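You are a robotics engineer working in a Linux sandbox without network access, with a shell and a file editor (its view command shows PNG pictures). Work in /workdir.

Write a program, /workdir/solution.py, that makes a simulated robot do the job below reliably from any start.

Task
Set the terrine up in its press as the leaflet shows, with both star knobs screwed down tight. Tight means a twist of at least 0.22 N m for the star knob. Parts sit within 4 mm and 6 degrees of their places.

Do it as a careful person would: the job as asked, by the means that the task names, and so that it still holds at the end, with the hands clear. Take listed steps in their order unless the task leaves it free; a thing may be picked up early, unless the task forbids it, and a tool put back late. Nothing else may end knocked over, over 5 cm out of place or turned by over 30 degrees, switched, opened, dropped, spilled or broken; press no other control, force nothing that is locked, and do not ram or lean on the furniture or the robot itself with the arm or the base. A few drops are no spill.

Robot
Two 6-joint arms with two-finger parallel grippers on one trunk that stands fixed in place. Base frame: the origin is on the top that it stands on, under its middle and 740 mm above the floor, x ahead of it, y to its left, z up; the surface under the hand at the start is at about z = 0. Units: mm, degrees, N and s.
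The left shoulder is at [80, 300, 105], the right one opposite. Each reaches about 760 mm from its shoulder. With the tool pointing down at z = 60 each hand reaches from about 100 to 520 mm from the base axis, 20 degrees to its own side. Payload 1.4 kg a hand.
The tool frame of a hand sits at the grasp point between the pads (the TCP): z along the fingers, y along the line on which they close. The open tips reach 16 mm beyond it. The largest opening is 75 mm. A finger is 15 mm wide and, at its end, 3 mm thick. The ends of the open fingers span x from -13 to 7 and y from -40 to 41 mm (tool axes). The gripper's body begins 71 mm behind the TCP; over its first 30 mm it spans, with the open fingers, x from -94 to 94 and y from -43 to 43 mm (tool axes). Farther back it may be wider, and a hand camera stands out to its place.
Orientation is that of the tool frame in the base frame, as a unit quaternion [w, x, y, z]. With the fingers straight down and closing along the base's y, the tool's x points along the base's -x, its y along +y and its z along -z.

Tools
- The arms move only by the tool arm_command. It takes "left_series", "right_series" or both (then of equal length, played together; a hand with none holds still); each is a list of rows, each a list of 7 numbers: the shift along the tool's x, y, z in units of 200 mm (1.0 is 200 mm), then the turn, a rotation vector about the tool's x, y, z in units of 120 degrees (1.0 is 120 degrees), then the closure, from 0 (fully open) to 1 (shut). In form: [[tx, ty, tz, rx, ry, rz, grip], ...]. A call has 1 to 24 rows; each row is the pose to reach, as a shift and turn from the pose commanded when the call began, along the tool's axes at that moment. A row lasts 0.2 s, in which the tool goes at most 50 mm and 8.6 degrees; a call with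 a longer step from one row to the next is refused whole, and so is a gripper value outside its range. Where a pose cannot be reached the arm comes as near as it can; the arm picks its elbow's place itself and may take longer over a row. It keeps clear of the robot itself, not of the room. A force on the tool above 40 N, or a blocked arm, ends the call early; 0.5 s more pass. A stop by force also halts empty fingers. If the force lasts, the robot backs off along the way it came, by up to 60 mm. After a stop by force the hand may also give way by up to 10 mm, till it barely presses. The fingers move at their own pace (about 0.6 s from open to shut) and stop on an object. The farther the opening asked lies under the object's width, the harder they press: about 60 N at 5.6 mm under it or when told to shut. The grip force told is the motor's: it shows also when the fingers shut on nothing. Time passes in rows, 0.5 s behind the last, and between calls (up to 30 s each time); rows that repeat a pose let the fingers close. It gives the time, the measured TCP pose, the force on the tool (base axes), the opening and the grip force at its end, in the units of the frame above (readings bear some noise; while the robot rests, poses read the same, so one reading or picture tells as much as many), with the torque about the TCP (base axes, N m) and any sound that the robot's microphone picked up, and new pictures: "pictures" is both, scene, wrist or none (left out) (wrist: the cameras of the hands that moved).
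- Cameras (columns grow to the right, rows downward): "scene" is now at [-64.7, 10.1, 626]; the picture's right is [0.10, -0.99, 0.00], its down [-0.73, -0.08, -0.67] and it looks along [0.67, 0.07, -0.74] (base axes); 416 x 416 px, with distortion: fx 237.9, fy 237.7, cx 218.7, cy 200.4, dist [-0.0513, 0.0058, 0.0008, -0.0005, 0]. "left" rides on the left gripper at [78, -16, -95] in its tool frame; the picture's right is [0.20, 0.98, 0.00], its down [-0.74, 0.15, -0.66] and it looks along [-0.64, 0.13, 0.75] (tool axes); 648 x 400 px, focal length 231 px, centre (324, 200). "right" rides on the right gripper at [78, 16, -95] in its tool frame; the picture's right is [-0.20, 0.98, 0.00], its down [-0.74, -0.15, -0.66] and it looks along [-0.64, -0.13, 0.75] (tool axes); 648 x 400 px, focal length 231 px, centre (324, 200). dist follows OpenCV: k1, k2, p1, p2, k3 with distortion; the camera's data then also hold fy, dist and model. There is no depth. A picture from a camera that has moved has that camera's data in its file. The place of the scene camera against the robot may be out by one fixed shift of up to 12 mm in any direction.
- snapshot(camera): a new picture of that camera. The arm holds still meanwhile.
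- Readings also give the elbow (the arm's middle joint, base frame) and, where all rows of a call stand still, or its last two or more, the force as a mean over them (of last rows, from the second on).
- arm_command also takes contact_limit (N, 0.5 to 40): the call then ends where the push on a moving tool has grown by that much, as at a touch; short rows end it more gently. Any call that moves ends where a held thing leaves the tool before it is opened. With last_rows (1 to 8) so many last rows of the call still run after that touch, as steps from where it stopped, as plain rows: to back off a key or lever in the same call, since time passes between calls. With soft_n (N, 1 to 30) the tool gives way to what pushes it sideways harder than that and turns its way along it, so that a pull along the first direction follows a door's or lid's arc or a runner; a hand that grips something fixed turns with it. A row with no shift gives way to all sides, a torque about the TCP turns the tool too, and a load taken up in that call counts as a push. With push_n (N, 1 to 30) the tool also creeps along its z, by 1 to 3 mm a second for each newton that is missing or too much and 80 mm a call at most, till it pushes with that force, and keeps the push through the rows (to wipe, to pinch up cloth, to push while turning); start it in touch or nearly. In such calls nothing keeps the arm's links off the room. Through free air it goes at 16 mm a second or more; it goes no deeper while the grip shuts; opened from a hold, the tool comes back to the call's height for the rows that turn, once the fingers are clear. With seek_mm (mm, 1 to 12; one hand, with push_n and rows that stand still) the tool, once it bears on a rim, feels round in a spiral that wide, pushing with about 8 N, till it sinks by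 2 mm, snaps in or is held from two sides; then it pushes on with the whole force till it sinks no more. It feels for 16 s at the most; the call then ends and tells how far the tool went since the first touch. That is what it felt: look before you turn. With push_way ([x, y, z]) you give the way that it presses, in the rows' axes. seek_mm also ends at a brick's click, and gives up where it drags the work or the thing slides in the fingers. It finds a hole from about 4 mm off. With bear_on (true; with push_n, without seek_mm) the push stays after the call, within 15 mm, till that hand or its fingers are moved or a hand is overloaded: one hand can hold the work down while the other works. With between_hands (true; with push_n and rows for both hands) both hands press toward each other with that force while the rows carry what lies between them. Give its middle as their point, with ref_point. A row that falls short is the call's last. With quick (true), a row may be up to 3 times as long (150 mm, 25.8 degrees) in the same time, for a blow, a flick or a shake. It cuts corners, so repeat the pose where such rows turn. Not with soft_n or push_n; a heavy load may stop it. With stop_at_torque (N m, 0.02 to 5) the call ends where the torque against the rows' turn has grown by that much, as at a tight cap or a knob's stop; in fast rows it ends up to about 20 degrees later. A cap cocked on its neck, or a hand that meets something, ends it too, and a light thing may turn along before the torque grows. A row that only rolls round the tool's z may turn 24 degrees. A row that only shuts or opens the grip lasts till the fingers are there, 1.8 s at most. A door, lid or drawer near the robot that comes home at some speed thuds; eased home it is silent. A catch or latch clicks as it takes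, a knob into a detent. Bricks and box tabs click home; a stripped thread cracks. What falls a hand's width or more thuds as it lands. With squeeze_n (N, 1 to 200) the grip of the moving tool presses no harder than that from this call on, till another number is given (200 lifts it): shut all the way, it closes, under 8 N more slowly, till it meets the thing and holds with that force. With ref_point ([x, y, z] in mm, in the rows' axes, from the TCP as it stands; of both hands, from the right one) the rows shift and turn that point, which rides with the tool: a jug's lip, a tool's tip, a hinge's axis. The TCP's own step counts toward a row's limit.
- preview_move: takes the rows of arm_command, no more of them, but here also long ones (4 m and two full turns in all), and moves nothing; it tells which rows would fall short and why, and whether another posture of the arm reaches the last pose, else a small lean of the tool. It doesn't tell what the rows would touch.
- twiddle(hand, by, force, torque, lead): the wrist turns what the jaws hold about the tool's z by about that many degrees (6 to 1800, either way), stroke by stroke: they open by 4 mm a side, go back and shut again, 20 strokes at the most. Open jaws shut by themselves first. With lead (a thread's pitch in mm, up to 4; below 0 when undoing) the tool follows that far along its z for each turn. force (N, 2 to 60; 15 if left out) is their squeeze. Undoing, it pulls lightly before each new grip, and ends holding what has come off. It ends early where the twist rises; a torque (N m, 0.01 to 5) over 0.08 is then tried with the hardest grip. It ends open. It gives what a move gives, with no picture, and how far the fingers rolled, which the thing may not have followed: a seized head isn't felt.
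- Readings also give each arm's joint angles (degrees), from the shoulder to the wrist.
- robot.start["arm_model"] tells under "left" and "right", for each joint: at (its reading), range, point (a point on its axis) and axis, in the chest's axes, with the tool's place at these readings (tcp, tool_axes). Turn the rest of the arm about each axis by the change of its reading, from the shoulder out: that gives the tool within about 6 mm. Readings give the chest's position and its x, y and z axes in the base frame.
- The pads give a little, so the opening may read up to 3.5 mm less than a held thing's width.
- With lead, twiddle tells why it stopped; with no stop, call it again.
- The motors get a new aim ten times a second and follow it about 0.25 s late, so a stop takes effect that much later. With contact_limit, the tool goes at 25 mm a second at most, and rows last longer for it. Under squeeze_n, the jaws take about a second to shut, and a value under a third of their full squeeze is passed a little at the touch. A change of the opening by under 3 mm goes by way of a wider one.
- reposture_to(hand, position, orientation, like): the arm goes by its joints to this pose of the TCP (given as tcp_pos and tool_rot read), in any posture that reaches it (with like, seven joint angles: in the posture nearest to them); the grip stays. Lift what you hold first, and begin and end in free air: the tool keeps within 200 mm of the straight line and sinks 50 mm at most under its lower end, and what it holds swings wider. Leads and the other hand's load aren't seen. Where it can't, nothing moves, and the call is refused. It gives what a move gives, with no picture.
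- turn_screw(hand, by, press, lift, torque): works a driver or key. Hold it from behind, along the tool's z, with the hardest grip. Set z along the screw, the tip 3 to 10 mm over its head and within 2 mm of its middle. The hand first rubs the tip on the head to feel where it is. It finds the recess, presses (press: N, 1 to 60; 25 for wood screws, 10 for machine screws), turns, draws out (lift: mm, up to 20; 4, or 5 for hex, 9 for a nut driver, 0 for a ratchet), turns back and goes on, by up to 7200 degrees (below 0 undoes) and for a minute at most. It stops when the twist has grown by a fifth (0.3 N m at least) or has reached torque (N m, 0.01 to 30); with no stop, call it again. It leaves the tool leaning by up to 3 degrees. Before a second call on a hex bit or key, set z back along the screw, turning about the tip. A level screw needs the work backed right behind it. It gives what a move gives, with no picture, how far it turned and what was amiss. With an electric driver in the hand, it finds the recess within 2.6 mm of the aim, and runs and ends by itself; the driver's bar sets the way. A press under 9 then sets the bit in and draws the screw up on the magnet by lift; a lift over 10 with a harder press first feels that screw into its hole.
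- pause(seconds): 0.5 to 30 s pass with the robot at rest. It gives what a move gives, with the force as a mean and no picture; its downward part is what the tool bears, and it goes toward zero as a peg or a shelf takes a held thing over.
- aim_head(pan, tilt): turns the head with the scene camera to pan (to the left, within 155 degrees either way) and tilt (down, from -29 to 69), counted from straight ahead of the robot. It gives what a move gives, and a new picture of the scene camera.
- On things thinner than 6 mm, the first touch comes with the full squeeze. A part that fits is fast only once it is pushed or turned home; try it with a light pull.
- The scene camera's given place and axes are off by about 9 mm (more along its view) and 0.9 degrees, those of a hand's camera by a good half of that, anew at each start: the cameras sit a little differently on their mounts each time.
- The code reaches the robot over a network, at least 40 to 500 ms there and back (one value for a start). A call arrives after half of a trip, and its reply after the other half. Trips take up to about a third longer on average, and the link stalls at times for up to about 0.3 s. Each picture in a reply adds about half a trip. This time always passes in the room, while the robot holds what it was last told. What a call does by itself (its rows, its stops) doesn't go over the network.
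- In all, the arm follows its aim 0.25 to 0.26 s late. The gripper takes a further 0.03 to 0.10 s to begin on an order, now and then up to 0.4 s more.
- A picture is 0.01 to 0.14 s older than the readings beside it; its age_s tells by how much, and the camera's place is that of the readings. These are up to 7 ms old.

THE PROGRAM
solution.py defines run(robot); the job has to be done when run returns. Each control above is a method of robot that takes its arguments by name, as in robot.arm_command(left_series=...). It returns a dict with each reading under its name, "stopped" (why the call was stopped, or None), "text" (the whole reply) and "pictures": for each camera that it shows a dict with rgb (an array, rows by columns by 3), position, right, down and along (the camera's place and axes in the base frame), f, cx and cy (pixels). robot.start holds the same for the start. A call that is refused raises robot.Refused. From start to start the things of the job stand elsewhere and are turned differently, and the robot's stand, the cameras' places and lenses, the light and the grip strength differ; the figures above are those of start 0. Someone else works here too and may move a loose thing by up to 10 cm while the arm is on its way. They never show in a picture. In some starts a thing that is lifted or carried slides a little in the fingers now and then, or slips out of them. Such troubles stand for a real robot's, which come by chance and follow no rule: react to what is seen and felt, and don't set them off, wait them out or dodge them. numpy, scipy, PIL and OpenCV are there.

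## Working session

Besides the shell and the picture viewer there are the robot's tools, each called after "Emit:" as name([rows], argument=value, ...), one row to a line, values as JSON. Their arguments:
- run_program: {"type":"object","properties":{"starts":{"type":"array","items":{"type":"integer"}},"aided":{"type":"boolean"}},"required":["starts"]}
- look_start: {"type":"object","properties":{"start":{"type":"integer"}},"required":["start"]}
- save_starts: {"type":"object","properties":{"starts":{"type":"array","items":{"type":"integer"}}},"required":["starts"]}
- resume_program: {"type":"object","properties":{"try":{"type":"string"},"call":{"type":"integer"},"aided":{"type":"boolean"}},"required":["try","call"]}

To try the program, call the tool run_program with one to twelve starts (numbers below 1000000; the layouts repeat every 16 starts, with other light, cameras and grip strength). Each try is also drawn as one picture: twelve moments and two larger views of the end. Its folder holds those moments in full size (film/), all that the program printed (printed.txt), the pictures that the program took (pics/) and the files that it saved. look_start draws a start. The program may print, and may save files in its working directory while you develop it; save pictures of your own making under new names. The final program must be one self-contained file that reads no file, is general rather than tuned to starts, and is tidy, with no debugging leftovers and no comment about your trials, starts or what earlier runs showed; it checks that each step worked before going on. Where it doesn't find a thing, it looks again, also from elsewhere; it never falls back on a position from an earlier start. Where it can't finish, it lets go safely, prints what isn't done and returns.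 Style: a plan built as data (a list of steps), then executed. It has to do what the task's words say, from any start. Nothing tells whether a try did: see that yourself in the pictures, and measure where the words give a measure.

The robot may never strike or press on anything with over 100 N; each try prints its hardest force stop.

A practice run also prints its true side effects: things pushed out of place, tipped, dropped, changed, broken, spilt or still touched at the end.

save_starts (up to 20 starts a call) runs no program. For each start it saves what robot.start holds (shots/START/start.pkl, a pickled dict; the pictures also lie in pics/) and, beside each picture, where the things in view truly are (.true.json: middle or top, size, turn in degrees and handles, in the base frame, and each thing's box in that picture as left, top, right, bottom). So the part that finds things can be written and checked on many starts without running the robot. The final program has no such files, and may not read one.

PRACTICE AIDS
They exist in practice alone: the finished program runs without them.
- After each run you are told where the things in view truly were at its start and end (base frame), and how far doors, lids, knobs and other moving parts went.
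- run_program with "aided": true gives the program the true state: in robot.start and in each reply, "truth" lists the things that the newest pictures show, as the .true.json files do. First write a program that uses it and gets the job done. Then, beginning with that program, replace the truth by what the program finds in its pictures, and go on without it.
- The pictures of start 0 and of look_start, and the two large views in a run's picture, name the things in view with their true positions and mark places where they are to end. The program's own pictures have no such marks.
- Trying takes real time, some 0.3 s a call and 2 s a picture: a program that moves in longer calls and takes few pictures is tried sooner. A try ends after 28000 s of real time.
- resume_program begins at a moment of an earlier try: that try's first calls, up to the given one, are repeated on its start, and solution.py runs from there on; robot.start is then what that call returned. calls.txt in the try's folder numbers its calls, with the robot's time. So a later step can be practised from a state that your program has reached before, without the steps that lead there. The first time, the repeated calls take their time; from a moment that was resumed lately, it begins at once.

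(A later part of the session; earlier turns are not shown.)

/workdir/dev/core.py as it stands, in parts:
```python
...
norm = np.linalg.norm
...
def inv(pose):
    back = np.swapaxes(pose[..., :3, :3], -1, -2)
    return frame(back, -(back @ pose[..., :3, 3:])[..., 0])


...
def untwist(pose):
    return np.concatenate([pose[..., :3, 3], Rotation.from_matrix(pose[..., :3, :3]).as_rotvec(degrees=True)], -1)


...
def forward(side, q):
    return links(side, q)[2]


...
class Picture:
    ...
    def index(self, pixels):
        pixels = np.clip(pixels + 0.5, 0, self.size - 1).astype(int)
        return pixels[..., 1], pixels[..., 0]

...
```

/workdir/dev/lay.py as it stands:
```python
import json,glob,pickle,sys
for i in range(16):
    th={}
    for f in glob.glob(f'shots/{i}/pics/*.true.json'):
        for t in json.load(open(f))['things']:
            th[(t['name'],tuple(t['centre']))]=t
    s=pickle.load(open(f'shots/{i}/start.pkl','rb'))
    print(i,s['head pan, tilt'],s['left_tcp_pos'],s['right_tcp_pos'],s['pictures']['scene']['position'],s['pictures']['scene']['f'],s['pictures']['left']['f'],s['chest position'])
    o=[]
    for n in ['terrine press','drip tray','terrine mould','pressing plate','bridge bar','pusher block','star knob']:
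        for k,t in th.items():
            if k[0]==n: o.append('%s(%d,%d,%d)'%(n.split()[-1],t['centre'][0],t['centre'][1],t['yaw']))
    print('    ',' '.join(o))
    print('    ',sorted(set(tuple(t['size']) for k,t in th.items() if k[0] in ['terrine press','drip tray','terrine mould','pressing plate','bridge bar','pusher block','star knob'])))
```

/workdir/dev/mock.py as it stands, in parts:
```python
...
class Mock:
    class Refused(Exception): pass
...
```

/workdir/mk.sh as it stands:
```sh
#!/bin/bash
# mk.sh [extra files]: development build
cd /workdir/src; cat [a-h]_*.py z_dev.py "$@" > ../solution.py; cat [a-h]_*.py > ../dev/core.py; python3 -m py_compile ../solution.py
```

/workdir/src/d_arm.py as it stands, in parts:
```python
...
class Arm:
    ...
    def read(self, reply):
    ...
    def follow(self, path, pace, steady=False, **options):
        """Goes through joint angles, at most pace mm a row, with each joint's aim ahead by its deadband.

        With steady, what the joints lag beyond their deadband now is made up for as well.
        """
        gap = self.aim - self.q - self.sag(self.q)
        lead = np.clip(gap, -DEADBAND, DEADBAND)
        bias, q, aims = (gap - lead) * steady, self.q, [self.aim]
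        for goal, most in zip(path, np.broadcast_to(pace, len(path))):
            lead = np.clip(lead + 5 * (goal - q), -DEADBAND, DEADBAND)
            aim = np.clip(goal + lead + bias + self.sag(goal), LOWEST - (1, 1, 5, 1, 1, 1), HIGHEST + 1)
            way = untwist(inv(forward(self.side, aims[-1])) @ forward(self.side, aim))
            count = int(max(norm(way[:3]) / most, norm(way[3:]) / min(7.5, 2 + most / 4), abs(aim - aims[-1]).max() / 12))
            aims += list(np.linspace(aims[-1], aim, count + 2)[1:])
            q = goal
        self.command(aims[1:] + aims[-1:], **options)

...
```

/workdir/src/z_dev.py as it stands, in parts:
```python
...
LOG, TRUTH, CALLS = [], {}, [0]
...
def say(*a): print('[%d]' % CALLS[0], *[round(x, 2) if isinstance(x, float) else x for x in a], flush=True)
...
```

```bash
cd /workdir; cat src/g_job.py
```

```text
# ---------------------------------------------------------------- the job

# A grip: the point (x, y) between the pads, the height of the finger tips, the direction of the tool,
# the width of what is gripped, the opening to come with, and how much less it is liked than the best one.
Grip = namedtuple("Grip", "x y height yaw width opening cost")
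# A part: its weight in N, how far it may lean when carried, how many turns leave it the same, its grips,
# and how far the fingers may be rolled against its sides when they take it.
Part = namedtuple("Part", "weight lean turns grips rolls")
PARTS = {
    "tray": Part(1.0, 15, 2, [Grip(x, s * 41.25, 5.5, 0, 2.5, 28, abs(x) / 4) for s in ENDS for x in (0, -20, 20)],
                 (0, -5, 5)),
    "mould": Part(5.0, 10, 2, [Grip(x, 0, 28, 0, 56, 75, abs(x) / 2) for x in (0, -12, 12, -24, 24)],
                  (0, -6, 6, -12, 12, -18, 18, -24, 24, -30, 30)),
    "plate": Part(0.8, 20, 2, [Grip(x, 0, 13, 0, 14, 44, abs(x) / 3) for x in (0, -7, 7)]
                  + [Grip(0, 0, 17, 90, 36, 56, 4)], (0, -6, 6, -12, 12)),
    "block": Part(0.2, 30, 24, [Grip(0, 0, 14, 0, 25, 56, 0)], (0,)),
    "bar": Part(2.4, 12, 2, [Grip(0, 0, 1.5, 0, 28, 56, 0)], (0, -5, 5)),
    "knob": Part(0.2, 30, 5, [Grip(2, 0, 6, yaw, 40, 68, 0) for yaw in (90, 270)], (0,)),
}
# A step: which part goes where on which other, and how far above that place it begins to slide in.
Step = namedtuple("Step", "kind base x height entry")
PLAN = [
    Step("tray", "press", 0, 10, 10),
    Step("mould", "tray", 0, 3, 17),
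    Step("plate", "mould", 0, 48, 12),
    Step("block", "plate", -RING_X, 8, 6),
    Step("block", "plate", RING_X, 8, 6),
    Step("bar", "press", 0, 111, 23),
    Step("knob", "press", -STUD_X, 131, 3),
    Step("knob", "press", STUD_X, 131, 3),
]
Choice = namedtuple("Choice", "cost arm grip reach hold")


def grasps(part):
    """For each way to take a part: its grip, the tool's pose on it before and after lifting, and a cost."""
    found = []
    for grip in part.grips:
        for roll in part.rolls:
            for tilt in range(-60, 61, 6):
                hold = turn(Z, grip.yaw) @ turn(Y, -tilt) @ DOWN
                pad = put(hold, np.array([(-3.0, 0, 4)]))[0]
                hold[:3, 3] = grip.x - pad[0], grip.y - pad[1], grip.height - put(hold, FINGER_TIP)[:, 2].min()
                pivot = shift(grip.x, grip.y, grip.height + 4) @ turn(Z, grip.yaw)
                reach = pivot @ turn(X, roll) @ inv(pivot) @ hold
                found.append((grip, reach, hold, grip.cost + (tilt / 17) ** 2 + 1.8 * abs(roll)))
    grips, reaches, holds, costs = zip(*found)
    return grips, np.array(reaches), np.array(holds), np.array(costs)


def turns(count):
    return turn(Z, np.arange(count) * 360 / count)


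def backed(tool, far):
    """The tool drawn back along its fingers and up."""
    return shift(z=0.45 * far) @ tool @ shift(z=-0.65 * far)


class Job:
    def __init__(self, robot):
        self.robot, self.belief = robot, Belief()
        self.head = Head(robot, self.belief)
        self.arms = [Arm(robot, self.belief, name) for name in SIDES]
        self.things = [Thing(self.belief, kind) for kind in ["press"] + [step.kind for step in PLAN]]
        self.press, self.room, self.ready = self.things[0], Room(self.things), set()

    def first(self, kind):
        return next(thing for thing in self.things if thing.kind == kind)

    def look(self, arm, *things):
        """Takes a picture, measures the things in it, and tells which of them were there."""
        picture, seen = arm.snap(), []
        for thing in things:
            others = [other for other in self.things if other is not thing and other.pose is not None
                      and norm(other.place()[:2, 3] - thing.place()[:2, 3]) < 330]
            if self.belief.observe(arm, picture, thing, others):
                seen.append(thing)
        return seen

    def park(self, arm):
        if abs(arm.q - PARKED).max() > 5:
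            self.room.travel(arm, np.r_[arm.q[0], READY[1:]])
            arm.follow([PARKED], 44)

    def call(self, arm):
        """Makes room for an arm and brings it out; the first time, its errors are measured."""
        for other in self.arms:
            if other is not arm:
                self.park(other)
        if abs(arm.q - PARKED).max() < 5:
            arm.follow([READY], 44)
        if arm not in self.ready:
            self.calibrate(arm)
            self.ready.add(arm)

    def viewpoints(self, arm, centre, count):
        """Postures, far apart, from which the hand's camera sees a point above the fingers."""
        draw = RANDOM.uniform((-180, -55, -30, -0.4, -0.55, 220), (180, 20, 30, 0.4, -0.3, 360), (4000, 6)).T
        tools = turn(Z, draw[0]) @ turn(Y, draw[1]) @ turn(X, draw[2]) @ DOWN
        rays = np.c_[draw[3], draw[4], np.ones(4000)]
        rays *= (draw[5] / norm(rays, axis=1))[:, None]
        tools[:, :3, 3] = centre - put(tools @ arm.lens(), rays[:, None])[:, 0]
        q = arm.solve(tools)
        q = q[(leeway(arm.side, q) > 6) & (tools[:, 2, 3] > 110) & (abs(q[:, 0]) < 100) & (q[:, 1] > -35)][:300]
        q = q[self.room.gaps(arm, q, WIDEST) >= 40]
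        if not len(q):
            return []
        chosen = [q[norm(q - arm.q, axis=1).argmin()]]
        while len(chosen) < count:
            apart = np.min([norm((q - other) * (1, 1.5, 1.5, 1.5, 1.5, 0.4), axis=1) for other in chosen], 0)
            chosen.append(q[np.argsort(apart)[int(0.9 * len(q))]])
        return chosen

    def calibrate(self, arm):
        """Learns the camera's mount from the fingers, and the joints' errors from views of the press."""
        fingers = Thing(self.belief, "fingers", Fingers(arm.side, arm.width))
        self.belief.assume(fingers, np.eye(4), (0.2, 0.1, 0.2, 0.1, 0.1, 0.1), arm)
        good = 0
        for q in self.viewpoints(arm, put(self.press.pose, np.array([(0, 0, 30.0)]))[0], 7):
            self.room.travel(arm, q)
            if good == 0:
                picture = arm.snap()
                picture.covered[:] = 0
                self.belief.observe(arm, picture, fingers)
            good += len(self.look(arm, self.press))
            if good == 4:
                return
        raise Trouble(f"the {arm.name} hand's camera does not find the press")

    def seat(self, step):
        base = self.first(step.base)
        return upright(base.pose @ shift(step.x), base.pose[2, 3] + step.height)

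    def rate(self, arm, thing, tools, openings):
        """The costs of tool poses, given by grasp, turn and stage of the move, and the opening of each grasp."""
        cost, openings = np.empty(tools.shape[:2]), np.array(openings)
        for opening in set(openings):
            cost[openings == opening] = self.room.rate(arm, tools[openings == opening], opening, [thing])
        return cost

    def taking(self, arm, thing, grips, reaches):
        """For each grasp: the least cost of taking a thing where it lies, and the turn that gives it."""
        ways = turns(thing.part.turns)
        tools = thing.pose @ ways @ reaches[:, None]
        cost = self.rate(arm, thing, np.stack([tools, shift(z=25) @ tools, backed(tools, 65)], 2),
                         [grip.opening for grip in grips])
        return cost.min(1), ways[cost.argmin(1)]

    def giving(self, arm, thing, pose, entry, grips, holds):
        """For each grasp: the least cost of setting a thing down at a pose, and the turn that gives it."""
        screwed = thing.kind == "knob" and pose[2, 3] > 0
        ways = turns(24 if screwed else thing.part.turns)
        tools = [pose @ ways @ holds[:, None]]
        tools += [shift(z=entry + 12) @ tools[0], backed(tools[0], 45)]
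        if screwed:
            tools += [pose @ turn(Z, angle) @ ways @ holds[:, None] for angle in (-45, -90)]
        cost = self.rate(arm, thing, np.stack(tools, 2), [min(grip.width + 14, WIDEST) for grip in grips])
        return cost.min(1), ways[cost.argmin(1)]

    def choose(self, thing, goal, entry):
        """The best way to carry a thing to a goal in one go."""
        grips, reaches, holds, costs = grasps(thing.part)
        best = Choice(np.inf, *[None] * 4)
        for arm in self.arms:
            taking, ways = self.taking(arm, thing, grips, reaches)
            able = np.flatnonzero(np.isfinite(taking))
            if len(able):
                total = (costs + taking)[able] + 3 * (abs(arm.q - PARKED).max() < 5)
                total += self.giving(arm, thing, goal, entry, [grips[i] for i in able], holds[able])[0]
                i = able[total.argmin()]
                if total.min() < best.cost:
                    best = Choice(total.min(), arm, grips[i], ways[i] @ reaches[i], ways[i] @ holds[i])
        return best

    def free_spots(self, thing):
        """Poses on the table at which a thing would stand clear of everything else."""
        yaws = np.arange(0, 180, 15) if thing.part.turns == 2 else np.zeros(1)
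        x, y, yaw = np.meshgrid(np.arange(150, 500, 35), np.arange(-490, 500, 35), yaws)
        spots = shift(x.ravel(), y.ravel()) @ turn(Z, yaw.ravel())
        balls = thing.shape.balls()
        points = put(spots, balls[:, :3])
        gaps = np.min([self.room.clearance(arm, points, balls[:, 3], [thing], table=False) for arm in self.arms], 0)
        return spots[gaps > 18]

    def spot_costs(self, arm, thing, spots, grips, holds, costs):
        """For each spot: the least cost of having the thing there in one of the best of these grasps."""
        total = np.full(len(spots), np.inf)
        for i in np.argsort(costs)[:10]:
            if np.isfinite(costs[i]):
                tools = spots[:, None] @ turns(min(thing.part.turns, 8)) @ holds[i]
                cost = self.room.rate(arm, np.stack([tools, backed(tools, 65)], 2), grips[i].opening, [thing])
                total = np.minimum(total, costs[i] + cost.min(1))
        return total

    def relay(self, thing, goal, entry):
        """A spot on the table to which one grasp takes a thing, and from which another takes it to its goal."""
        grips, reaches, holds, costs = grasps(thing.part)
        spots = self.free_spots(thing)
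        spots = spots[RANDOM.permutation(len(spots))[:500]]
        there = onward = np.full(len(spots), np.inf)
        for arm in self.arms:
            taking = costs + self.taking(arm, thing, grips, reaches)[0]
            giving = costs + self.giving(arm, thing, goal, entry, grips, holds)[0]
            there = np.minimum(there, self.spot_costs(arm, thing, spots, grips, holds, taking))
            onward = np.minimum(onward, self.spot_costs(arm, thing, spots, grips, holds, giving))
        total = there + onward + norm(spots[:, :2, 3] - thing.pose[:2, 3], axis=1) / 100
        return (total.min(), spots[total.argmin()]) if len(spots) else (np.inf, None)

    def take(self, thing, choice):
        """Comes to a thing, measures it, grips it and lifts it."""
        arm, before = choice.arm, thing.pose
        self.call(arm)
        arm.opening = choice.grip.opening
        self.room.travel(arm, arm.solve(backed(thing.pose @ choice.reach, 65)))
        self.belief.doubt(thing, ON_TABLE * 3)
        if not self.look(arm, thing):
            self.find_again(arm, thing)
            raise Trouble(f"the {thing.kind} has been moved")
        arm.glide(backed(thing.pose @ choice.reach, 32))
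        self.belief.doubt(thing, ON_TABLE * 0.5)
        if not self.look(arm, thing):
            arm.glide(backed(arm.tool(), 35))
            self.find_again(arm, thing)
            raise Trouble(f"the {thing.kind} has been moved")
        arm.glide(backed(thing.pose @ choice.reach, 8))
        arm.settle(thing.pose @ choice.reach, 1.2, 3)
        meant = inv(choice.hold)
        off = untwist(inv(arm.tool()) @ thing.pose @ choice.reach)
        arm.grip(0)
        if abs(arm.width - choice.grip.width + 1) > 4:
            raise Trouble(f"the fingers missed the {thing.kind}")
        self.belief.assume(thing, twist(off * (1, 0, 1, 0, 1, 0)) @ meant, (1.5, 0.4, 1.5, 0.8, 1.5, 0.6), arm)
        arm.load = thing
        arm.glide(shift(z=25) @ arm.tool(), 6)
        self.check_load(arm)

    def check_load(self, arm, *others):
        thing = arm.load
        self.belief.doubt(thing, (2, 0.2, 2, 0.3, 2.5, 0.3))
        seen = self.look(arm, *others, thing)
        return seen

    def give(self, thing, goal, entry, marks):
        """Carries a thing to a goal and lowers it there; goal() tells the latest idea of that pose."""
        arm = thing.hand
        grip = min(thing.part.grips, key=lambda grip: abs(grip.width - arm.width))
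        cost, way = self.giving(arm, thing, goal(), entry, [grip], inv(thing.pose)[None])

        def tool(height):
            return shift(z=height) @ goal() @ way[0] @ inv(thing.pose)

        self.room.travel(arm, arm.solve(tool(entry + 12)))
        self.check_load(arm, *marks)
        arm.settle(tool(entry + 6), 1.5, 2)
        self.check_load(arm, *marks)
        arm.settle(tool(entry + 4), 0.8, 5)
        for height in (entry / 2, 0, -4, -8):
            arm.glide(tool(height), 4)
            say("   down", height, untwist(inv(goal() @ way[0]) @ thing.place()), arm.reply[arm.name + "_wrist_force"])
            if thing.place()[2, 3] - goal()[2, 3] > height + 3:
                break
        self.check_load(arm, *marks)

    def release(self, arm):
        thing, arm.load = arm.load, None
        arm.relax()
        pose = thing.place()
        arm.grip(min(arm.width + 15, WIDEST))
        self.belief.assume(thing, upright(pose, pose[2, 3]), (1.5, 1.5, 2, 1, 1, 1.5))
        arm.glide(backed(arm.tool(), 45), 8)

    def do(self, step):
        loose = [thing for thing in self.things if thing.kind == step.kind and not thing.seated]
        marks = [self.press] + [self.first(step.base)] * (step.base != "press")
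        for attempt in range(4):
            try:
                choice, thing = min(((self.choose(thing, self.seat(step), step.entry), thing) for thing in loose),
                                    key=lambda pair: pair[0].cost)
                say(step, choice.cost, choice.arm and (choice.arm.name, choice.grip[:4], untwist(inv(DOWN) @ choice.reach)[3:]))
                if choice.cost > 40:
                    cost, spot = self.relay(thing, self.seat(step), step.entry)
                    say(step, "relay", cost, spot[:2, 3], yaw_of(spot))
                    if cost < choice.cost:
                        choice = self.choose(thing, spot, 0)
                        say(step, choice.cost, choice.arm and (choice.arm.name, choice.grip[:4], untwist(inv(DOWN) @ choice.reach)[3:]))
                        self.take(thing, choice)
                        self.give(thing, lambda: spot, 0, [])
                        self.release(choice.arm)
                        self.belief.assume(thing, upright(thing.pose, 0), ON_TABLE * 2)
                        continue
                if not choice.arm:
                    return
                self.take(thing, choice)
                self.give(thing, lambda: self.seat(step), step.entry, marks)
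                if thing.kind == "knob":
                    self.screw(thing, step)
                else:
                    self.release(choice.arm)
                    self.look(choice.arm, *marks, thing)
                thing.seated = True
                return
            except Trouble as trouble:
                say("TROUBLE", trouble)
                if any(arm.load for arm in self.arms):
                    raise

    def run(self):
        for arm in self.arms:
            arm.follow([np.r_[arm.q[0], READY[1:]], PARKED], 44)
        self.survey()
        self.call(min(self.arms, key=lambda arm: abs(self.press.pose[1, 3] - 300 * arm.side)))
        for step in PLAN:
            self.do(step)
        for arm in self.arms:
            self.park(arm)
```

```bash
cd /workdir; cat src/z_dev.py src/y_test.py dev/mock.py; python3 dev/lay.py | cut -c1-200
```

```text
import pickle, time, copy, traceback
np.set_printoptions(precision=1, suppress=True, linewidth=200)
LOG, TRUTH, CALLS = [], {}, [0]
NAMES = {'terrine press': 'press', 'drip tray': 'tray', 'terrine mould': 'mould', 'pressing plate': 'plate', 'bridge bar': 'bar', 'pusher block': 'block', 'star knob': 'knob'}
def say(*a): print('[%d]' % CALLS[0], *[round(x, 2) if isinstance(x, float) else x for x in a], flush=True)
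class Spy:
    def __init__(s, r): s.r = r; s.start = r.start; s.Refused = r.Refused; s.truth = r.start.get('truth')
    def __getattr__(s, n):
        def f(**k):
            o = getattr(s.r, n)(**k); CALLS[0] += 1
            if o.get('truth') and o.get('pictures'): s.truth = o['truth']
            if o.get('stopped') or 'sound' in o.get('text', ''): say('   reply:', o.get('stopped'), [l for l in o['text'].split('\n') if not l.startswith(('left_', 'right_', 'chest', 'head', 'time'))])
            return o
        return f
_cmd = Arm.command
def cmd(s, aims, **k):
    q0, a0 = s.q, s.aim
    try: _cmd(s, aims, **k)
    finally: LOG.append(dict(kind='move', n=CALLS[0], h=s.name, q0=q0, a0=a0, aims=np.array(aims), q=s.q, sag=s.sag(s.q), load=s.load and (s.load.kind, s.load.pose), w=s.width, f=s.reply[s.name + '_wrist_force'], tq=s.reply[s.name + '_wrist_torque'], err=s.errors.copy()))
Arm.command = cmd
_obs = Belief.observe
_fit = Sighting.fit
LAST = {}
def fit(s):
    f = _fit(s); LAST['s'] = s; LAST['f'] = f; return f
Sighting.fit = fit
def obs(s, eye, picture, thing, others=(), **k):
    t0 = time.time(); r = _obs(s, eye, picture, thing, others, **k); S, f = LAST['s'], LAST['f']
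    tr = [t for t in (eye.robot.truth or []) if NAMES.get(t['name']) == thing.kind]; p = thing.place(); c = put(p, np.array([[0, 0, getattr(thing.shape, 'height', 0) / 2]]))[0]
    t = min(tr, key=lambda t: norm(c - t['centre']), default=None)
    say('   obs', getattr(eye, 'name', 'head'), thing.kind + '*' * bool(thing.hand), 'OK' if r else 'FAIL', f and ('s%.2f l%d' % (f.support, f.length)), f and f.offset, 'm%.0f' % (f.offset @ np.linalg.solve(S.spread, f.offset)) if f else '', 'at', c, 'true', t and (t['centre'], t['yaw'], t['tilt']), '%.1fs' % (time.time() - t0))
    LOG.append(dict(kind='obs', n=CALLS[0], h=getattr(eye, 'name', 'head'), thing=thing.kind, held=bool(thing.hand), data=picture.data, wood=eye.wood, covered=np.packbits(picture.covered), seen=S.seen, spread=S.spread, others=[(o.kind, p) for o, (_, p) in zip(others, S.others)], fit=f and tuple(f), ok=bool(r), truth=eye.robot.truth, w=getattr(eye, 'width', 0), place=p, err=eye.errors.copy()))
    return r
Belief.observe = obs
def true_pose(t): return shift(*t['centre'][:2], t['foot_top_z'][0]) @ turn(Z, t['yaw'])
def aided_survey(s):
    seen = {}
    for pan in (32, -32, 0):
        p = s.head.snap(pan, 52); LOG.append(dict(kind='scene', data=p.data, wood=s.head.wood, truth=s.robot.truth))
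        for t in s.robot.truth: seen[t['name'], tuple(t['centre'])] = t
    for t in seen.values():
        if t['name'] in NAMES:
            th = next(x for x in s.things if x.kind == NAMES[t['name']] and x.pose is None)
            s.belief.assume(th, true_pose(t), ON_TABLE * (3, 3, 1, 1, 1, 1 if th.kind != 'knob' else 25))
def aided_find(s, arm, thing):
    p = s.head.snap(0, 52); LOG.append(dict(kind='scene', data=p.data, wood=s.head.wood, truth=s.robot.truth)); tr = list(s.robot.truth); arm.snap(); tr += s.robot.truth
    t = min([t for t in tr if NAMES.get(t['name']) == thing.kind], key=lambda t: norm(thing.pose[:2, 3] - t['centre'][:2]))
    s.belief.assume(thing, true_pose(t), ON_TABLE * 4)
if not hasattr(Job, 'survey'): Job.survey = aided_survey; Job.find_again = aided_find
def run(robot):
    t0 = time.time()
    try: Job(Spy(robot)).run()
    finally:
        say('real %.0f cpu %.0f' % (time.time() - t0, time.process_time())); pickle.dump(LOG, open('log.pkl', 'wb'))
def screw(s, thing, step):
    arm = thing.hand; axis = s.seat(step); h = arm.name
    def rep(tag):
        t = arm.tool(); say('   ', tag, (inv(axis) @ t)[:3, 3], 'yaw %.1f' % yaw_of(inv(axis) @ t @ turn(Z, 90)), 'w', arm.width, arm.reply[h + '_wrist_force'], arm.reply[h + '_wrist_torque'])
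    def arc(t0, a0, a1, dz):
        n = int(abs(a1 - a0) / 7) + 1
        path = arm.solve(axis @ shift(z=dz) @ turn(Z, np.linspace(a0, a1, n + 1)[1:]) @ t0)
        arm.follow(path, 40)
    t0 = inv(axis) @ arm.tool(); t0[:2, 3] = (inv(thing.pose))[:3, 3] @ (inv(axis) @ thing.place())[:2, :3].T
    rep('start'); arc(t0, 0, -90, -4); rep('first')
    arm.load = None; pose = thing.place(); s.belief.assume(thing, upright(pose, pose[2, 3]), (1.5, 1.5, 2, 2, 2, 5))
    arm.grip(58); s.look(arm, thing)
    for k in range(60):
        z = -0.25 * k * 0.9
        arc(t0, -90 if k == 0 else -72, 0, z); arm.grip(0); rep('grip %d' % k); arc(t0, 0, -72, z - 1); rep('turn %d' % k); arm.grip(56)
        if k % 4 == 0:
            arm.snap(); say([t for t in s.robot.truth if t['name'] in ('star knob', 'terrine press', 'bridge bar')][:4])
    arm.glide(backed(arm.tool(), 45), 8)
    raise SystemExit
Job.screw = screw
import os;os.environ['OPENBLAS_NUM_THREADS']='1'
import core,pickle,time,sys,json,glob,traceback
from core import *
np.set_printoptions(precision=1, suppress=True, linewidth=200)
NAMES = {'terrine press': 'press', 'drip tray': 'tray', 'terrine mould': 'mould', 'pressing plate': 'plate', 'bridge bar': 'bar', 'pusher block': 'block', 'star knob': 'knob'}
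V=len(sys.argv)==2
core.say=lambda *a: print(*[x.kind if isinstance(x,Step) else round(x) if isinstance(x,float) and np.isfinite(x) else x[0] if isinstance(x,tuple) and not V else x for x in a],end='\n' if V else ' | ') if V or isinstance(a[0],Step) or a[0]=='TROUBLE' else 0
class Mock:
    class Refused(Exception): pass
    def __init__(s,i):
        s.start=pickle.load(open(f'../shots/{i}/start.pkl','rb'));s.o=dict(s.start);s.calls=s.rows=0
        s.M={h:frame(Rotation.from_quat(np.roll(s.o[h+'_tool_rot'],-1)).as_matrix(),s.o[h+'_tcp_pos']) for h in SIDES}
    def arm_command(s,**k):
        s.calls+=1
        for h in SIDES:
            if h+'_series' in k:
                R=np.array(k[h+'_series']);s.rows+=len(R);P=s.M[h]@twist(R[:,:6]*np.repeat([200,120],3));d=untwist(inv(np.concatenate([s.M[h][None],P[:-1]]))@P)
                if norm(d[:,:3],axis=1).max()>50 or norm(d[:,3:],axis=1).max()>8.6: raise s.Refused('step %s'%d)
                s.M[h]=P[-1];arm=[a for a in s.job.arms if a.name==h][0];qc=backward(SIDES[h],P[-1])-arm.sag(arm.q)
                q=arm.q
                for qq in backward(SIDES[h],P): qq=qq-arm.sag(qq);q=np.clip(q,qq-DEADBAND,qq+DEADBAND)
                M=forward(SIDES[h],q);s.o[h+'_tcp_pos']=M[:3,3];s.o[h+'_tool_rot']=np.roll(Rotation.from_matrix(M[:3,:3]).as_quat(),1);s.o[h+'_joint angles']=np.insert(q,2,0)
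                w=75*(1-R[-1,6]);s.o[h+'_gripper_width']=w if w>0 else s.want-1
        return dict(s.o,stopped=None,text='')
    def snapshot(s,camera): return s.start
    def aim_head(s,**k): return s.start
def layout(i):
    th={}
    for f in glob.glob(f'../shots/{i}/pics/*.true.json'):
        for t in json.load(open(f))['things']: th[(t['name'],tuple(t['centre']))]=t
    return list(th.values())
def survey(s):
    for t in layout(s.i):
        if t['name'] in NAMES:
            th = next(x for x in s.things if x.kind == NAMES[t['name']] and x.pose is None)
            s.belief.assume(th, shift(*t['centre'][:2],0)@turn(Z,t['yaw']), ON_TABLE)
    for th in s.things:
        if th.pose is None: s.belief.assume(th,shift(300,-330,0),ON_TABLE)
Job.survey=survey;Belief.observe=lambda *a,**k:True
_take=Job.take
_rel=Job.release
def rel(s,arm,*a,**k):
    th=arm.load;_rel(s,arm,*a,**k);th.pose=shift(z=8)@th.pose
Job.release=rel
def take(s,thing,choice,*a): s.robot.want=choice.grip.width;_take(s,thing,choice,*a)
Job.take=take
def screw(s,thing,step): s.release(thing.hand)
if not hasattr(Job,'screw'): Job.screw=screw
if __name__=='__main__':
  for i in map(int,sys.argv[1:]):
    r=Mock(i);j=r.job=Job(r);j.i=i;t=time.time()
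    try: j.run()
    except Exception: print(traceback.format_exc()[-500:])
    print('== start',i,'calls',r.calls,'rows',r.rows,'cpu %.0f'%(time.time()-t),flush=True)
0 [6.0, 47.6] [395.9, 295.1, 112.6] [396.6, -295.2, 119.8] [-64.7  10.1 626. ] 237.9 231.4 [-0.1, 0.1, 105.0]
     press(380,17,-2) tray(287,258,164) mould(557,241,-169) plate(565,-399,59) bar(553,-83,-92) block(465,-233,-140) block(399,-230,143) knob(405,-93,-155) knob(290,-199,-136)
     [(25.0, 25.0, 40.0), (42.0, 40.0, 24.0), (151.0, 47.0, 36.0), (160.0, 56.0, 60.0), (190.0, 85.0, 20.0), (266.0, 28.0, 12.0), (270.0, 116.0, 134.0)]
1 [-21.6, 56.9] [397.0, 295.1, 112.6] [188.5, -628.8, 116.7] [-82.2 -30.8 611.6] 238.2 231.4 [0.0, -0.0, 104.9]
     press(459,-220,-70) tray(173,-28,-48) mould(559,82,171) plate(571,-526,-172) bar(315,-229,-86) block(205,-267,-112) block(390,-556,131) knob(368,-435,162) knob(285,-566,-60)
     [(25.0, 25.0, 40.0), (42.0, 40.0, 24.0), (151.0, 47.0, 36.0), (160.0, 56.0, 60.0), (190.0, 85.0, 20.0), (266.0, 28.0, 12.0), (270.0, 116.0, 134.0)]
2 [16.2, 58.7] [397.8, 295.3, 113.9] [398.0, -295.6, 119.4] [-82.1  22.6 609. ] 213.0 231.4 [0.1, 0.1, 105.1]
     press(365,39,-95) tray(256,421,109) mould(410,237,-3) plate(551,-223,6) bar(172,99,59) block(451,-135,77) block(314,-217,-86) knob(499,23,-34) knob(273,-160,-144)
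     [(25.0, 25.0, 40.0), (42.0, 40.0, 24.0), (151.0, 47.0, 36.0), (160.0, 56.0, 60.0), (190.0, 85.0, 20.0), (266.0, 28.0, 12.0), (270.0, 116.0, 134.0)]
3 [4.3, 52.2] [397.2, 294.7, 112.6] [396.8, -295.7, 119.0] [-70.2   6.8 618.6] 226.5 231.4 [0.0, -0.2, 105.1]
     press(490,87,92) tray(277,238,16) mould(570,393,38) plate(534,-308,-35) bar(342,8,88) block(353,-265,-168) block(265,5,16) knob(218,-110,35) knob(270,-205,23)
     [(25.0, 25.0, 40.0), (42.0, 40.0, 24.0), (151.0, 47.0, 36.0), (160.0, 56.0, 60.0), (190.0, 85.0, 20.0), (266.0, 28.0, 12.0), (270.0, 116.0, 134.0)]
4 [-0.6, 60.2] [396.2, 294.8, 112.1] [396.7, -295.5, 119.2] [-81.3  -0.9 606.8] 192.8 231.4 [-0.0, 0.1, 105.1]
     press(393,-66,-91) tray(380,241,95) mould(648,221,-77) plate(562,-437,131) bar(186,-124,49) block(345,-372,-35) block(251,-301,34) knob(375,-271,-27) knob(468,-321,-49)
     [(25.0, 25.0, 40.0), (42.0, 40.0, 24.0), (151.0, 47.0, 36.0), (160.0, 56.0, 60.0), (190.0, 85.0, 20.0), (266.0, 28.0, 12.0), (270.0, 116.0, 134.0)]
5 [5.8, 53.4] [396.7, 294.8, 113.3] [397.5, -295.9, 119.5] [-72.    8.9 616.8] 209.6 231.4 [-0.2, 0.2, 104.9]
     press(297,-34,-171) tray(472,339,-90) mould(600,422,68) plate(599,-249,-55) bar(211,220,84) block(408,97,-130) block(456,81,-79) knob(507,157,29) knob(351,-176,-3)
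     [(25.0, 25.0, 40.0), (42.0, 40.0, 24.0), (151.0, 47.0, 36.0), (160.0, 56.0, 60.0), (190.0, 85.0, 20.0), (266.0, 28.0, 12.0), (270.0, 116.0, 134.0)]
6 [15.0, 54.6] [401.6, 297.5, 127.2] [398.2, -295.3, 120.8] [-76.2  22.5 614.9] 212.9 231.4 [0.0, -0.1, 105.1]
     press(352,148,-106) tray(195,441,96) mould(577,431,-157) plate(463,-209,125) bar(205,126,-95) block(77,-23,-50) block(367,-55,45) knob(116,113,179) knob(343,-186,11)
     [(25.0, 25.0, 40.0), (42.0, 40.0, 24.0), (151.0, 47.0, 36.0), (160.0, 56.0, 60.0), (190.0, 85.0, 20.0), (266.0, 28.0, 12.0), (270.0, 116.0, 134.0)]
7 [7.6, 51.9] [397.3, 295.3, 108.5] [397.8, -295.5, 118.4] [-70.3  11.9 619. ] 235.0 231.4 [0.0, 0.0, 104.9]
     press(458,21,90) tray(305,319,152) mould(494,326,-64) plate(449,-224,-76) bar(264,11,90) block(345,3,-41) block(290,-263,35) knob(345,82,-4) knob(184,-98,-113)
     [(25.0, 25.0, 40.0), (42.0, 40.0, 24.0), (151.0, 47.0, 36.0), (160.0, 56.0, 60.0), (190.0, 85.0, 20.0), (266.0, 28.0, 12.0), (270.0, 116.0, 134.0)]
8 [7.2, 58.5] [396.9, 295.0, 112.5] [397.9, -295.3, 119.3] [-79.4  10.2 609.2] 183.5 231.4 [-0.0, -0.0, 105.0]
     press(403,102,163) tray(264,340,165) mould(579,355,167) plate(465,-287,-95) bar(203,-53,-95) block(380,-125,6) block(382,-226,88) knob(173,-238,75) knob(597,-257,16)
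     [(25.0, 25.0, 40.0), (42.0, 40.0, 24.0), (151.0, 47.0, 36.0), (160.0, 56.0, 60.0), (190.0, 85.0, 20.0), (266.0, 28.0, 12.0), (270.0, 116.0, 134.0)]
9 [13.4, 64.7] [398.0, 295.6, 126.6] [396.6, -295.3, 126.6] [-90.3  16.6 600.9] 239.0 231.4 [-0.1, 0.1, 105.2]
     press(313,117,-88) tray(232,411,-1) mould(421,465,97) plate(398,-177,-91) bar(127,98,-67) block(336,-85,135) block(153,-232,118) knob(74,-89,32) knob(258,-140,58)
     [(25.0, 25.0, 40.0), (42.0, 40.0, 24.0), (151.0, 47.0, 36.0), (160.0, 56.0, 60.0), (190.0, 85.0, 20.0), (266.0, 28.0, 12.0), (270.0, 116.0, 134.0)]
10 [1.6, 62.1] [396.0, 295.3, 112.6] [397.3, -295.9, 119.2] [-84.2   2.2 604.2] 200.5 231.4 [0.2, 0.0, 105.1]
     press(295,-148,-162) tray(384,273,-101) mould(504,262,-99) plate(510,-348,-84) bar(258,196,-91) block(499,-124,0) block(350,-300,78) knob(296,-328,100) knob(433,60,167)
     [(25.0, 25.0, 40.0), (42.0, 40.0, 24.0), (151.0, 47.0, 36.0), (160.0, 56.0, 60.0), (190.0, 85.0, 20.0), (266.0, 28.0, 12.0), (270.0, 116.0, 134.0)]
11 [-0.1, 48.2] [397.5, 294.7, 112.0] [396.4, -294.8, 118.6] [-6.480e+01 -1.000e-01  6.251e+02] 216.9 231.4 [-0.1, 0.0, 105.0]
     press(322,-58,-90) tray(326,310,-73) mould(557,285,-93) plate(442,-367,-78) bar(162,43,92) block(339,-258,-24) block(459,-76,101) knob(465,-134,119) knob(357,-359,-98)
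     [(25.0, 25.0, 40.0), (42.0, 40.0, 24.0), (151.0, 47.0, 36.0), (160.0, 56.0, 60.0), (190.0, 85.0, 20.0), (266.0, 28.0, 12.0), (270.0, 116.0, 134.0)]
12 [10.8, 55.2] [395.4, 295.1, 113.0] [397.6, -295.8, 118.8] [-75.5  16.1 613.9] 222.7 231.4 [-0.1, 0.0, 105.0]
     press(404,83,-92) tray(228,351,132) mould(531,273,93) plate(492,-226,95) bar(294,86,-87) block(427,-137,171) block(231,-92,-70) knob(157,109,148) knob(201,-200,-172)
     [(25.0, 25.0, 40.0), (42.0, 40.0, 24.0), (151.0, 47.0, 36.0), (160.0, 56.0, 60.0), (190.0, 85.0, 20.0), (266.0, 28.0, 12.0), (270.0, 116.0, 134.0)]
13 [-16.4, 53.4] [396.6, 295.6, 112.5] [397.8, -294.9, 119.0] [-75.  -24.9 616.7] 196.4 231.4 [-0.1, -0.2, 105.0]
     press(383,-185,-99) tray(210,97,139) mould(563,175,-87) plate(468,-436,173) bar(254,-149,-88) block(502,-331,-109) block(491,-165,14) knob(157,-109,-172) knob(278,-438,72)
     [(25.0, 25.0, 40.0), (42.0, 40.0, 24.0), (151.0, 47.0, 36.0), (160.0, 56.0, 60.0), (190.0, 85.0, 20.0), (266.0, 28.0, 12.0), (270.0, 116.0, 134.0)]
14 [1.5, 48.0] [396.6, 295.5, 109.2] [398.5, -295.0, 118.7] [-64.7   2.5 625.4] 188.1 231.4 [0.0, 0.0, 105.1]
     press(313,103,-3) tray(235,288,43) mould(491,343,61) plate(375,-86,-6) bar(167,-191,-92) block(394,-177,-48) block(225,-134,114) knob(237,-235,145) knob(437,-301,97)
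     [(25.0, 25.0, 40.0), (42.0, 40.0, 24.0), (151.0, 47.0, 36.0), (160.0, 56.0, 60.0), (190.0, 85.0, 20.0), (266.0, 28.0, 12.0), (270.0, 116.0, 134.0)]
15 [-9.3, 55.9] [395.6, 295.6, 116.0] [397.3, -289.8, 122.2] [-76.  -13.8 612.9] 229.3 231.4 [-0.1, 0.1, 105.2]
     press(390,-157,-89) tray(406,124,-86) mould(556,178,-75) plate(518,-260,76) bar(184,27,-60) block(405,-408,-39) block(256,-246,-133) knob(227,-149,33)
     [(25.0, 25.0, 40.0), (42.0, 40.0, 24.0), (151.0, 47.0, 36.0), (160.0, 56.0, 60.0), (190.0, 85.0, 20.0), (266.0, 28.0, 12.0), (270.0, 116.0, 134.0)]
```

View /workdir/start0/pics/000_scene.png

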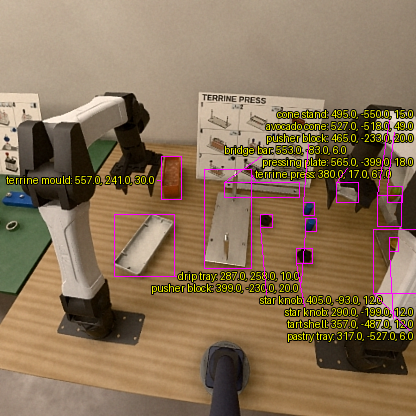

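```bash
cd /workdir; ls dev v runs | head -120; cat shots/0/pics/000_scene.true.json | python3 -c "
import json,sys
d=json.load(sys.stdin)
for t in d['things']: print(t)" | cut -c1-400
```

```text
dev:
base.py
c1.pkl
c1.py
c2.py
c3.pkl
c3.py
c4.py
c5.py
core.py
e1.py
e2.py
e3.py
e4.py
g1.pkl
g1.py
g2.pkl
g2.py
g3.pkl
g3.py
g4.py
g5.pkl
g5.py
k1.py
k2.py
k3.py
k4.py
kin0.py
lay.py
mk0.pkl
mock.py
mont.py
mv0.py
reach.py
t1.py
t2.py
vis0.py

runs:
002_start0
003_start0
004_start0
005_start0
006_start0
007_start11
007_start6
007_start9
008_start11
008_start6
008_start7
008_start9
009_start2
009_start3
010_start2
011_start8
012_start8

v:
a.png
b.png
c_11_left.png
c_11_right.png
c_6_left.png
c_6_right.png
c_7_left.png
c_7_right.png
c_9_left.png
c_9_right.png
s0.png
s1.png
s2.png
s3.png
{'name': 'terrine press', 'centre': [380.0, 17.0, 67.0], 'size': [270.0, 116.0, 134.0], 'yaw': -2.0, 'tilt': 0, 'foot_top_z': [0.0, 134.0], 'box': [204, 169, 251, 268]}
{'name': 'drip tray', 'centre': [287.0, 258.0, 10.0], 'size': [190.0, 85.0, 20.0], 'yaw': 164.0, 'tilt': 0, 'foot_top_z': [0.0, 20.0], 'box': [114, 214, 174, 276]}
{'name': 'terrine mould', 'centre': [557.0, 241.0, 30.0], 'size': [160.0, 56.0, 60.0], 'yaw': -169.0, 'tilt': 0, 'foot_top_z': [0.0, 60.0], 'box': [161, 156, 181, 199]}
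{'name': 'pressing plate', 'centre': [565.0, -399.0, 18.0], 'size': [151.0, 47.0, 36.0], 'yaw': 59.0, 'tilt': 0, 'foot_top_z': [0.0, 36.0], 'box': [336, 182, 358, 202]}
{'name': 'bridge bar', 'centre': [553.0, -83.0, 6.0], 'size': [266.0, 28.0, 12.0], 'yaw': -92.0, 'tilt': 0, 'foot_top_z': [0.0, 12.0], 'box': [224, 182, 299, 197]}
{'name': 'pusher block', 'centre': [465.0, -233.0, 20.0], 'size': [25.0, 25.0, 40.0], 'yaw': -140.0, 'tilt': 0, 'foot_top_z': [0.0, 40.0], 'box': [303, 202, 314, 215]}
{'name': 'pusher block', 'centre': [399.0, -230.0, 20.0], 'size': [25.0, 25.0, 40.0], 'yaw': 143.0, 'tilt': 0, 'foot_top_z': [0.0, 40.0], 'box': [305, 218, 316, 231]}
{'name': 'star knob', 'centre': [405.0, -93.0, 12.0], 'size': [42.0, 40.0, 24.0], 'yaw': -155.0, 'tilt': 0, 'foot_top_z': [0.0, 24.0], 'box': [260, 214, 272, 227]}
{'name': 'star knob', 'centre': [290.0, -199.0, 12.0], 'size': [42.0, 40.0, 24.0], 'yaw': -136.0, 'tilt': 0, 'foot_top_z': [0.0, 24.0], 'box': [296, 248, 312, 263]}
{'name': 'tart shell', 'centre': [357.0, -487.0, 12.0], 'size': [50.0, 50.0, 16.0], 'yaw': 124.0, 'tilt': 0, 'foot_top_z': [4.0, 20.0], 'box': [389, 237, 398, 251]}
{'name': 'salmon cone', 'centre': [463.0, -518.0, 49.0], 'size': [32.0, 32.0, 90.0], 'yaw': 90.0, 'tilt': 0, 'foot_top_z': [4.0, 94.0]}
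{'name': 'tart shell', 'centre': [277.0, -487.0, 12.0], 'size': [50.0, 50.0, 16.0], 'yaw': 90.0, 'tilt': 0, 'foot_top_z': [4.0, 20.0]}
{'name': 'avocado cone', 'centre': [527.0, -518.0, 49.0], 'size': [32.0, 32.0, 90.0], 'yaw': 90.0, 'tilt': 0, 'foot_top_z': [4.0, 94.0], 'box': [387, 186, 402, 202]}
{'name': 'pastry tray', 'centre': [317.0, -527.0, 6.0], 'size': [185.0, 185.0, 11.0], 'yaw': -90.0, 'tilt': 0, 'foot_top_z': [0.0, 11.0], 'box': [373, 229, 445, 293]}
{'name': 'cone stand', 'centre': [495.0, -550.0, 15.0], 'size': [110.0, 110.0, 30.0], 'yaw': -90.0, 'tilt': 0, 'foot_top_z': [0.0, 30.0], 'box': [377, 195, 401, 226]}
{'name': 'tart shell', 'centre': [357.0, -567.0, 12.0], 'size': [50.0, 50.0, 16.0], 'yaw': 141.0, 'tilt': 0, 'foot_top_z': [4.0, 20.0]}
```

```bash
cd /workdir; python3 - <<'E'
import re
p='src/d_arm.py';s=open(p).read()
old=s[s.index("            way = untwist(inv(forward(self.side, aims[-1])) @ forward(self.side, aim))\n"):s.index("            q = goal\n")]
new='''            poses = forward(self.side, np.linspace(aims[-1], aim, 9))
            steps = 8 * untwist(inv(poses[:-1]) @ poses[1:])
            count = max(norm(steps[:, :3], axis=1).max() / most, norm(steps[:, 3:], axis=1).max() / min(8, 2 + most / 4),
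                        abs(aim - aims[-1]).max() / 12)
            aims += list(np.linspace(aims[-1], aim, int(count) + 2)[1:])
'''
s=s.replace(old,new);open(p,'w').write(s)
p='dev/mock.py';s=open(p).read()
s=s.replace("raise s.Refused('step %s'%d)","raise s.Refused('step')");open(p,'w').write(s)
p='src/z_dev.py';s=open(p).read()
s=s.replace("def say(*a): print('[%d]' % CALLS[0], *[round(x, 2) if isinstance(x, float) else x for x in a], flush=True)",
"OUT = open('say.txt', 'w')\ndef say(*a):\n    b = [round(x, 2) if isinstance(x, float) else x for x in a]; print('[%d]' % CALLS[0], *b, file=OUT, flush=True)\n    if isinstance(a[0], str) and a[0].startswith(('TROUBLE', 'real')): print('[%d]' % CALLS[0], *b)")
open(p,'w').write(s)
E
./mk.sh y_test.py; cd dev; (python3 mock.py 0 2 3 4 5 6 7 > /tmp/m1.txt & python3 mock.py 1 9 10 11 12 13 14 15 > /tmp/m2.txt; wait); cat /tmp/m1.txt /tmp/m2.txt | sed 's/ *\(left\|right\)/\1/g' | cut -c1-420
```

```text
tray 16left | mould 37left | plate 18right | block 12right | block 12right | bar 26right | knob 15right | knob 22left | == start 0 calls 144 rows 956 cpu 5
tray 16left | mould 17left | plate 18right | block 12right | block 13right | bar 18right | knob 18left | knob 19left | == start 2 calls 145 rows 1030 cpu 4
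tray 16left | mould inf None | mould relay 33 [395. 350.] 120 | mould 9left | mould 21left | plate 24right | block 16left | block 17right | bar 32left | knob 22right | knob 20left | == start 3 calls 176 rows 1319 cpu 5
tray 20left | mould inf None | mould relay 65 [185.  35.] 45 | mould 43left | mould 20right | plate 17right | block 12right | block 13right | bar 24left | knob 20right | knob 16right | == start 4 calls 173 rows 1217 cpu 6
tray 22left | mould 62left | mould relay 31 [360. 350.] 135 | mould 13left | mould 15left | plate 18right | block 13right | block 13right | bar 18right | knob 17right | knob 20left | == start 5 calls 166 rows 1139 cpu 6
tray 16left | mould 41left | mould relay 22 [360. 385.] 0 | mould 9left | mould 12left | plate 25right | block 15right | block 15right | bar 20right | knob 19left | knob 16left | == start 6 calls 163 rows 1087 cpu 6
tray 16left | mould inf None | mould relay inf [ 220. -490.] 45 | plate 46left | plate relay 29 [ 255. -175.] 15 | plate 15right | plate 17left | block 12left | block 16left | bar 24left | knob 20right | knob 19left | == start 7 calls 150 rows 1076 cpu 6
tray 17right | mould 98right | mould relay 26 [255.   0.] 135 | mould 12left | mould 17right | plate 21right | block 13right | block 15right | bar inf None | bar relay inf [360. 385.] 60 | knob 14right | knob 15right | == start 1 calls 149 rows 1012 cpu 6
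tray 16left | mould 13left | plate 20right | block 13right | block 18left | bar 19left | knob 15left | knob 15left | == start 9 calls 147 rows 1038 cpu 4
tray 24left | mould inf None | mould relay 36 [255.   0.] 165 | mould 20left | mould 15right | plate 16right | block 11right | block 12right | bar 17right | knob 15right | knob 23right | == start 10 calls 163 rows 1090 cpu 5
tray 19left | mould 50left | mould relay 60 [395. 280.] 0 | plate 17right | block 11right | block 12right | bar 18right | knob 16right | knob 15right | == start 11 calls 147 rows 1025 cpu 5
tray 17left | mould 31left | plate 20right | block 12right | block 15right | bar 20right | knob 19left | knob 18left | == start 12 calls 146 rows 1014 cpu 5
tray 16right | mould inf None | mould relay 39 [150.   0.] 45 | mould 26left | mould 15right | plate 14right | block 12right | block 13right | bar 20right | knob 16right | knob 16right | == start 13 calls 160 rows 1040 cpu 6
tray 16left | mould 26left | plate 16left | block 12left | block 14left | bar 17left | knob 17left | knob 30right | == start 14 calls 141 rows 910 cpu 4
tray 17right | mould inf None | mould relay 30 [ 150. -140.] 90 | mould 15left | mould 16right | plate 15right | block 12right | block 12right | bar 22right | knob 16right | knob 16right | == start 15 calls 160 rows 1066 cpu 6
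```

Emit:
run_program(starts=[0], aided=true)

```text
start 0: the program crashed; ended at 244 s after 161 calls; force stops 0; side effects: none; picture: runs/013_start0/film.png
truly, at the start (base frame, mm): terrine press middle [380.0, 17.0, 67.0], turned -2.0 degrees; drip tray middle [287.0, 258.0, 10.0], turned 164.0 degrees; terrine mould middle [557.0, 241.0, 30.0], turned -169.0 degrees; pressing plate middle [565.0, -399.0, 18.0], turned 59.0 degrees; bridge bar middle [553.0, -83.0, 6.0], turned -92.0 degrees; pusher block middle [465.0, -233.0, 20.0], turned -140.0 degrees; pusher block middle [399.0, -230.0, 20.0], turned 143.0 degrees; star knob middle [405.0, -93.0, 12.0], turned -155.0 degrees; star knob middle [290.0, -199.0, 12.0], turned -136.0 degrees; tart shell middle [357.0, -487.0, 12.0], turned 124.0 degrees; salmon cone middle [463.0, -518.0, 49.0], turned 90.0 degrees; tart shell middle [277.0, -487.0, 12.0], turned 90.0 degrees; avocado cone middle [527.0, -518.0, 49.0], turned 90.0 degrees; pastry tray middle [317.0, -527.0, 6.0], turned -90.0 degrees; cone stand middle [495.0, -550.0, 15.0], turned -90.0 degrees; tart shell middle [357.0, -567.0, 12.0], turned 141.0 degrees
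truly, at the end (base frame, mm): terrine press middle [380.0, 17.0, 67.0], turned -2.0 degrees; drip tray middle [380.0, 16.0, 21.0], turned 178.0 degrees; terrine mould middle [379.0, 17.0, 45.0], turned 178.0 degrees; pressing plate middle [565.0, -399.0, 18.0], turned 59.0 degrees; bridge bar middle [548.0, -83.0, 6.0], turned -92.0 degrees; pusher block middle [649.0, -306.0, 13.0], turned -27.0 degrees; pusher block middle [601.0, -459.0, 13.0], turned -100.0 degrees; star knob middle [405.0, -93.0, 12.0], turned -155.0 degrees; star knob middle [290.0, -199.0, 12.0], turned -136.0 degrees; terrine press leaflet middle [679.0, -50.0, 133.0], turned -90.0 degrees; avocado cone middle [527.0, -518.0, 49.0], turned 90.0 degrees; salmon cone middle [463.0, -518.0, 49.0], turned 90.0 degrees; tart shell middle [357.0, -487.0, 12.0], turned 124.0 degrees
[84] TROUBLE the plate has been moved
[91] TROUBLE the plate has been moved
[98] TROUBLE the plate has been moved
[105] TROUBLE the plate has been moved
[161] TROUBLE the right arm stopped: stopped in row 8 (right hand): the held thing left the tool; the commanded pose is now the measured one
[161] real 311 cpu 9
Traceback (most recent call last):
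  File "solution.py", line 1187, in run
    try: Job(Spy(robot)).run()
         ~~~~~~~~~~~~~~~~~~~^^
  File "solution.py", line 1128, in run
    self.do(step)
    ~~~~~~~^^^^^^
  File "solution.py", line 1108, in do
    self.take(thing, choice)
    ~~~~~~~~~^^^^^^^^^^^^^^^
  File "solution.py", line 1049, in take
    arm.glide(shift(z=25) @ arm.tool(), 6)
    ~~~~~~~~~^^^^^^^^^^^^^^^^^^^^^^^^^^^^^
  File "solution.py", line 616, in glide
    self.follow(self.line(goal, pace), pace * 2, steady)
    ~~~~~~~~~~~^^^^^^^^^^^^^^^^^^^^^^^^^^^^^^^^^^^^^^^^^
  File "solution.py", line 603, in follow
    self.command(aims[1:] + aims[-1:], **options)
    ~~~~~~~~~~~~^^^^^^^^^^^^^^^^^^^^^^^^^^^^^^^^^
  File "solution.py", line 1153, in cmd
    try: _cmd(s, aims, **k)
         ~~~~^^^^^^^^^^^^^^
  File "solution.py", line 584, in command
    raise Trouble(f"the {self.name} arm stopped: {reply['stopped'] or 'out of reach'}")
<run_path>.Trouble: the right arm stopped: stopped in row 8 (right hand): the held thing left the tool; the commanded pose is now the measured one
```

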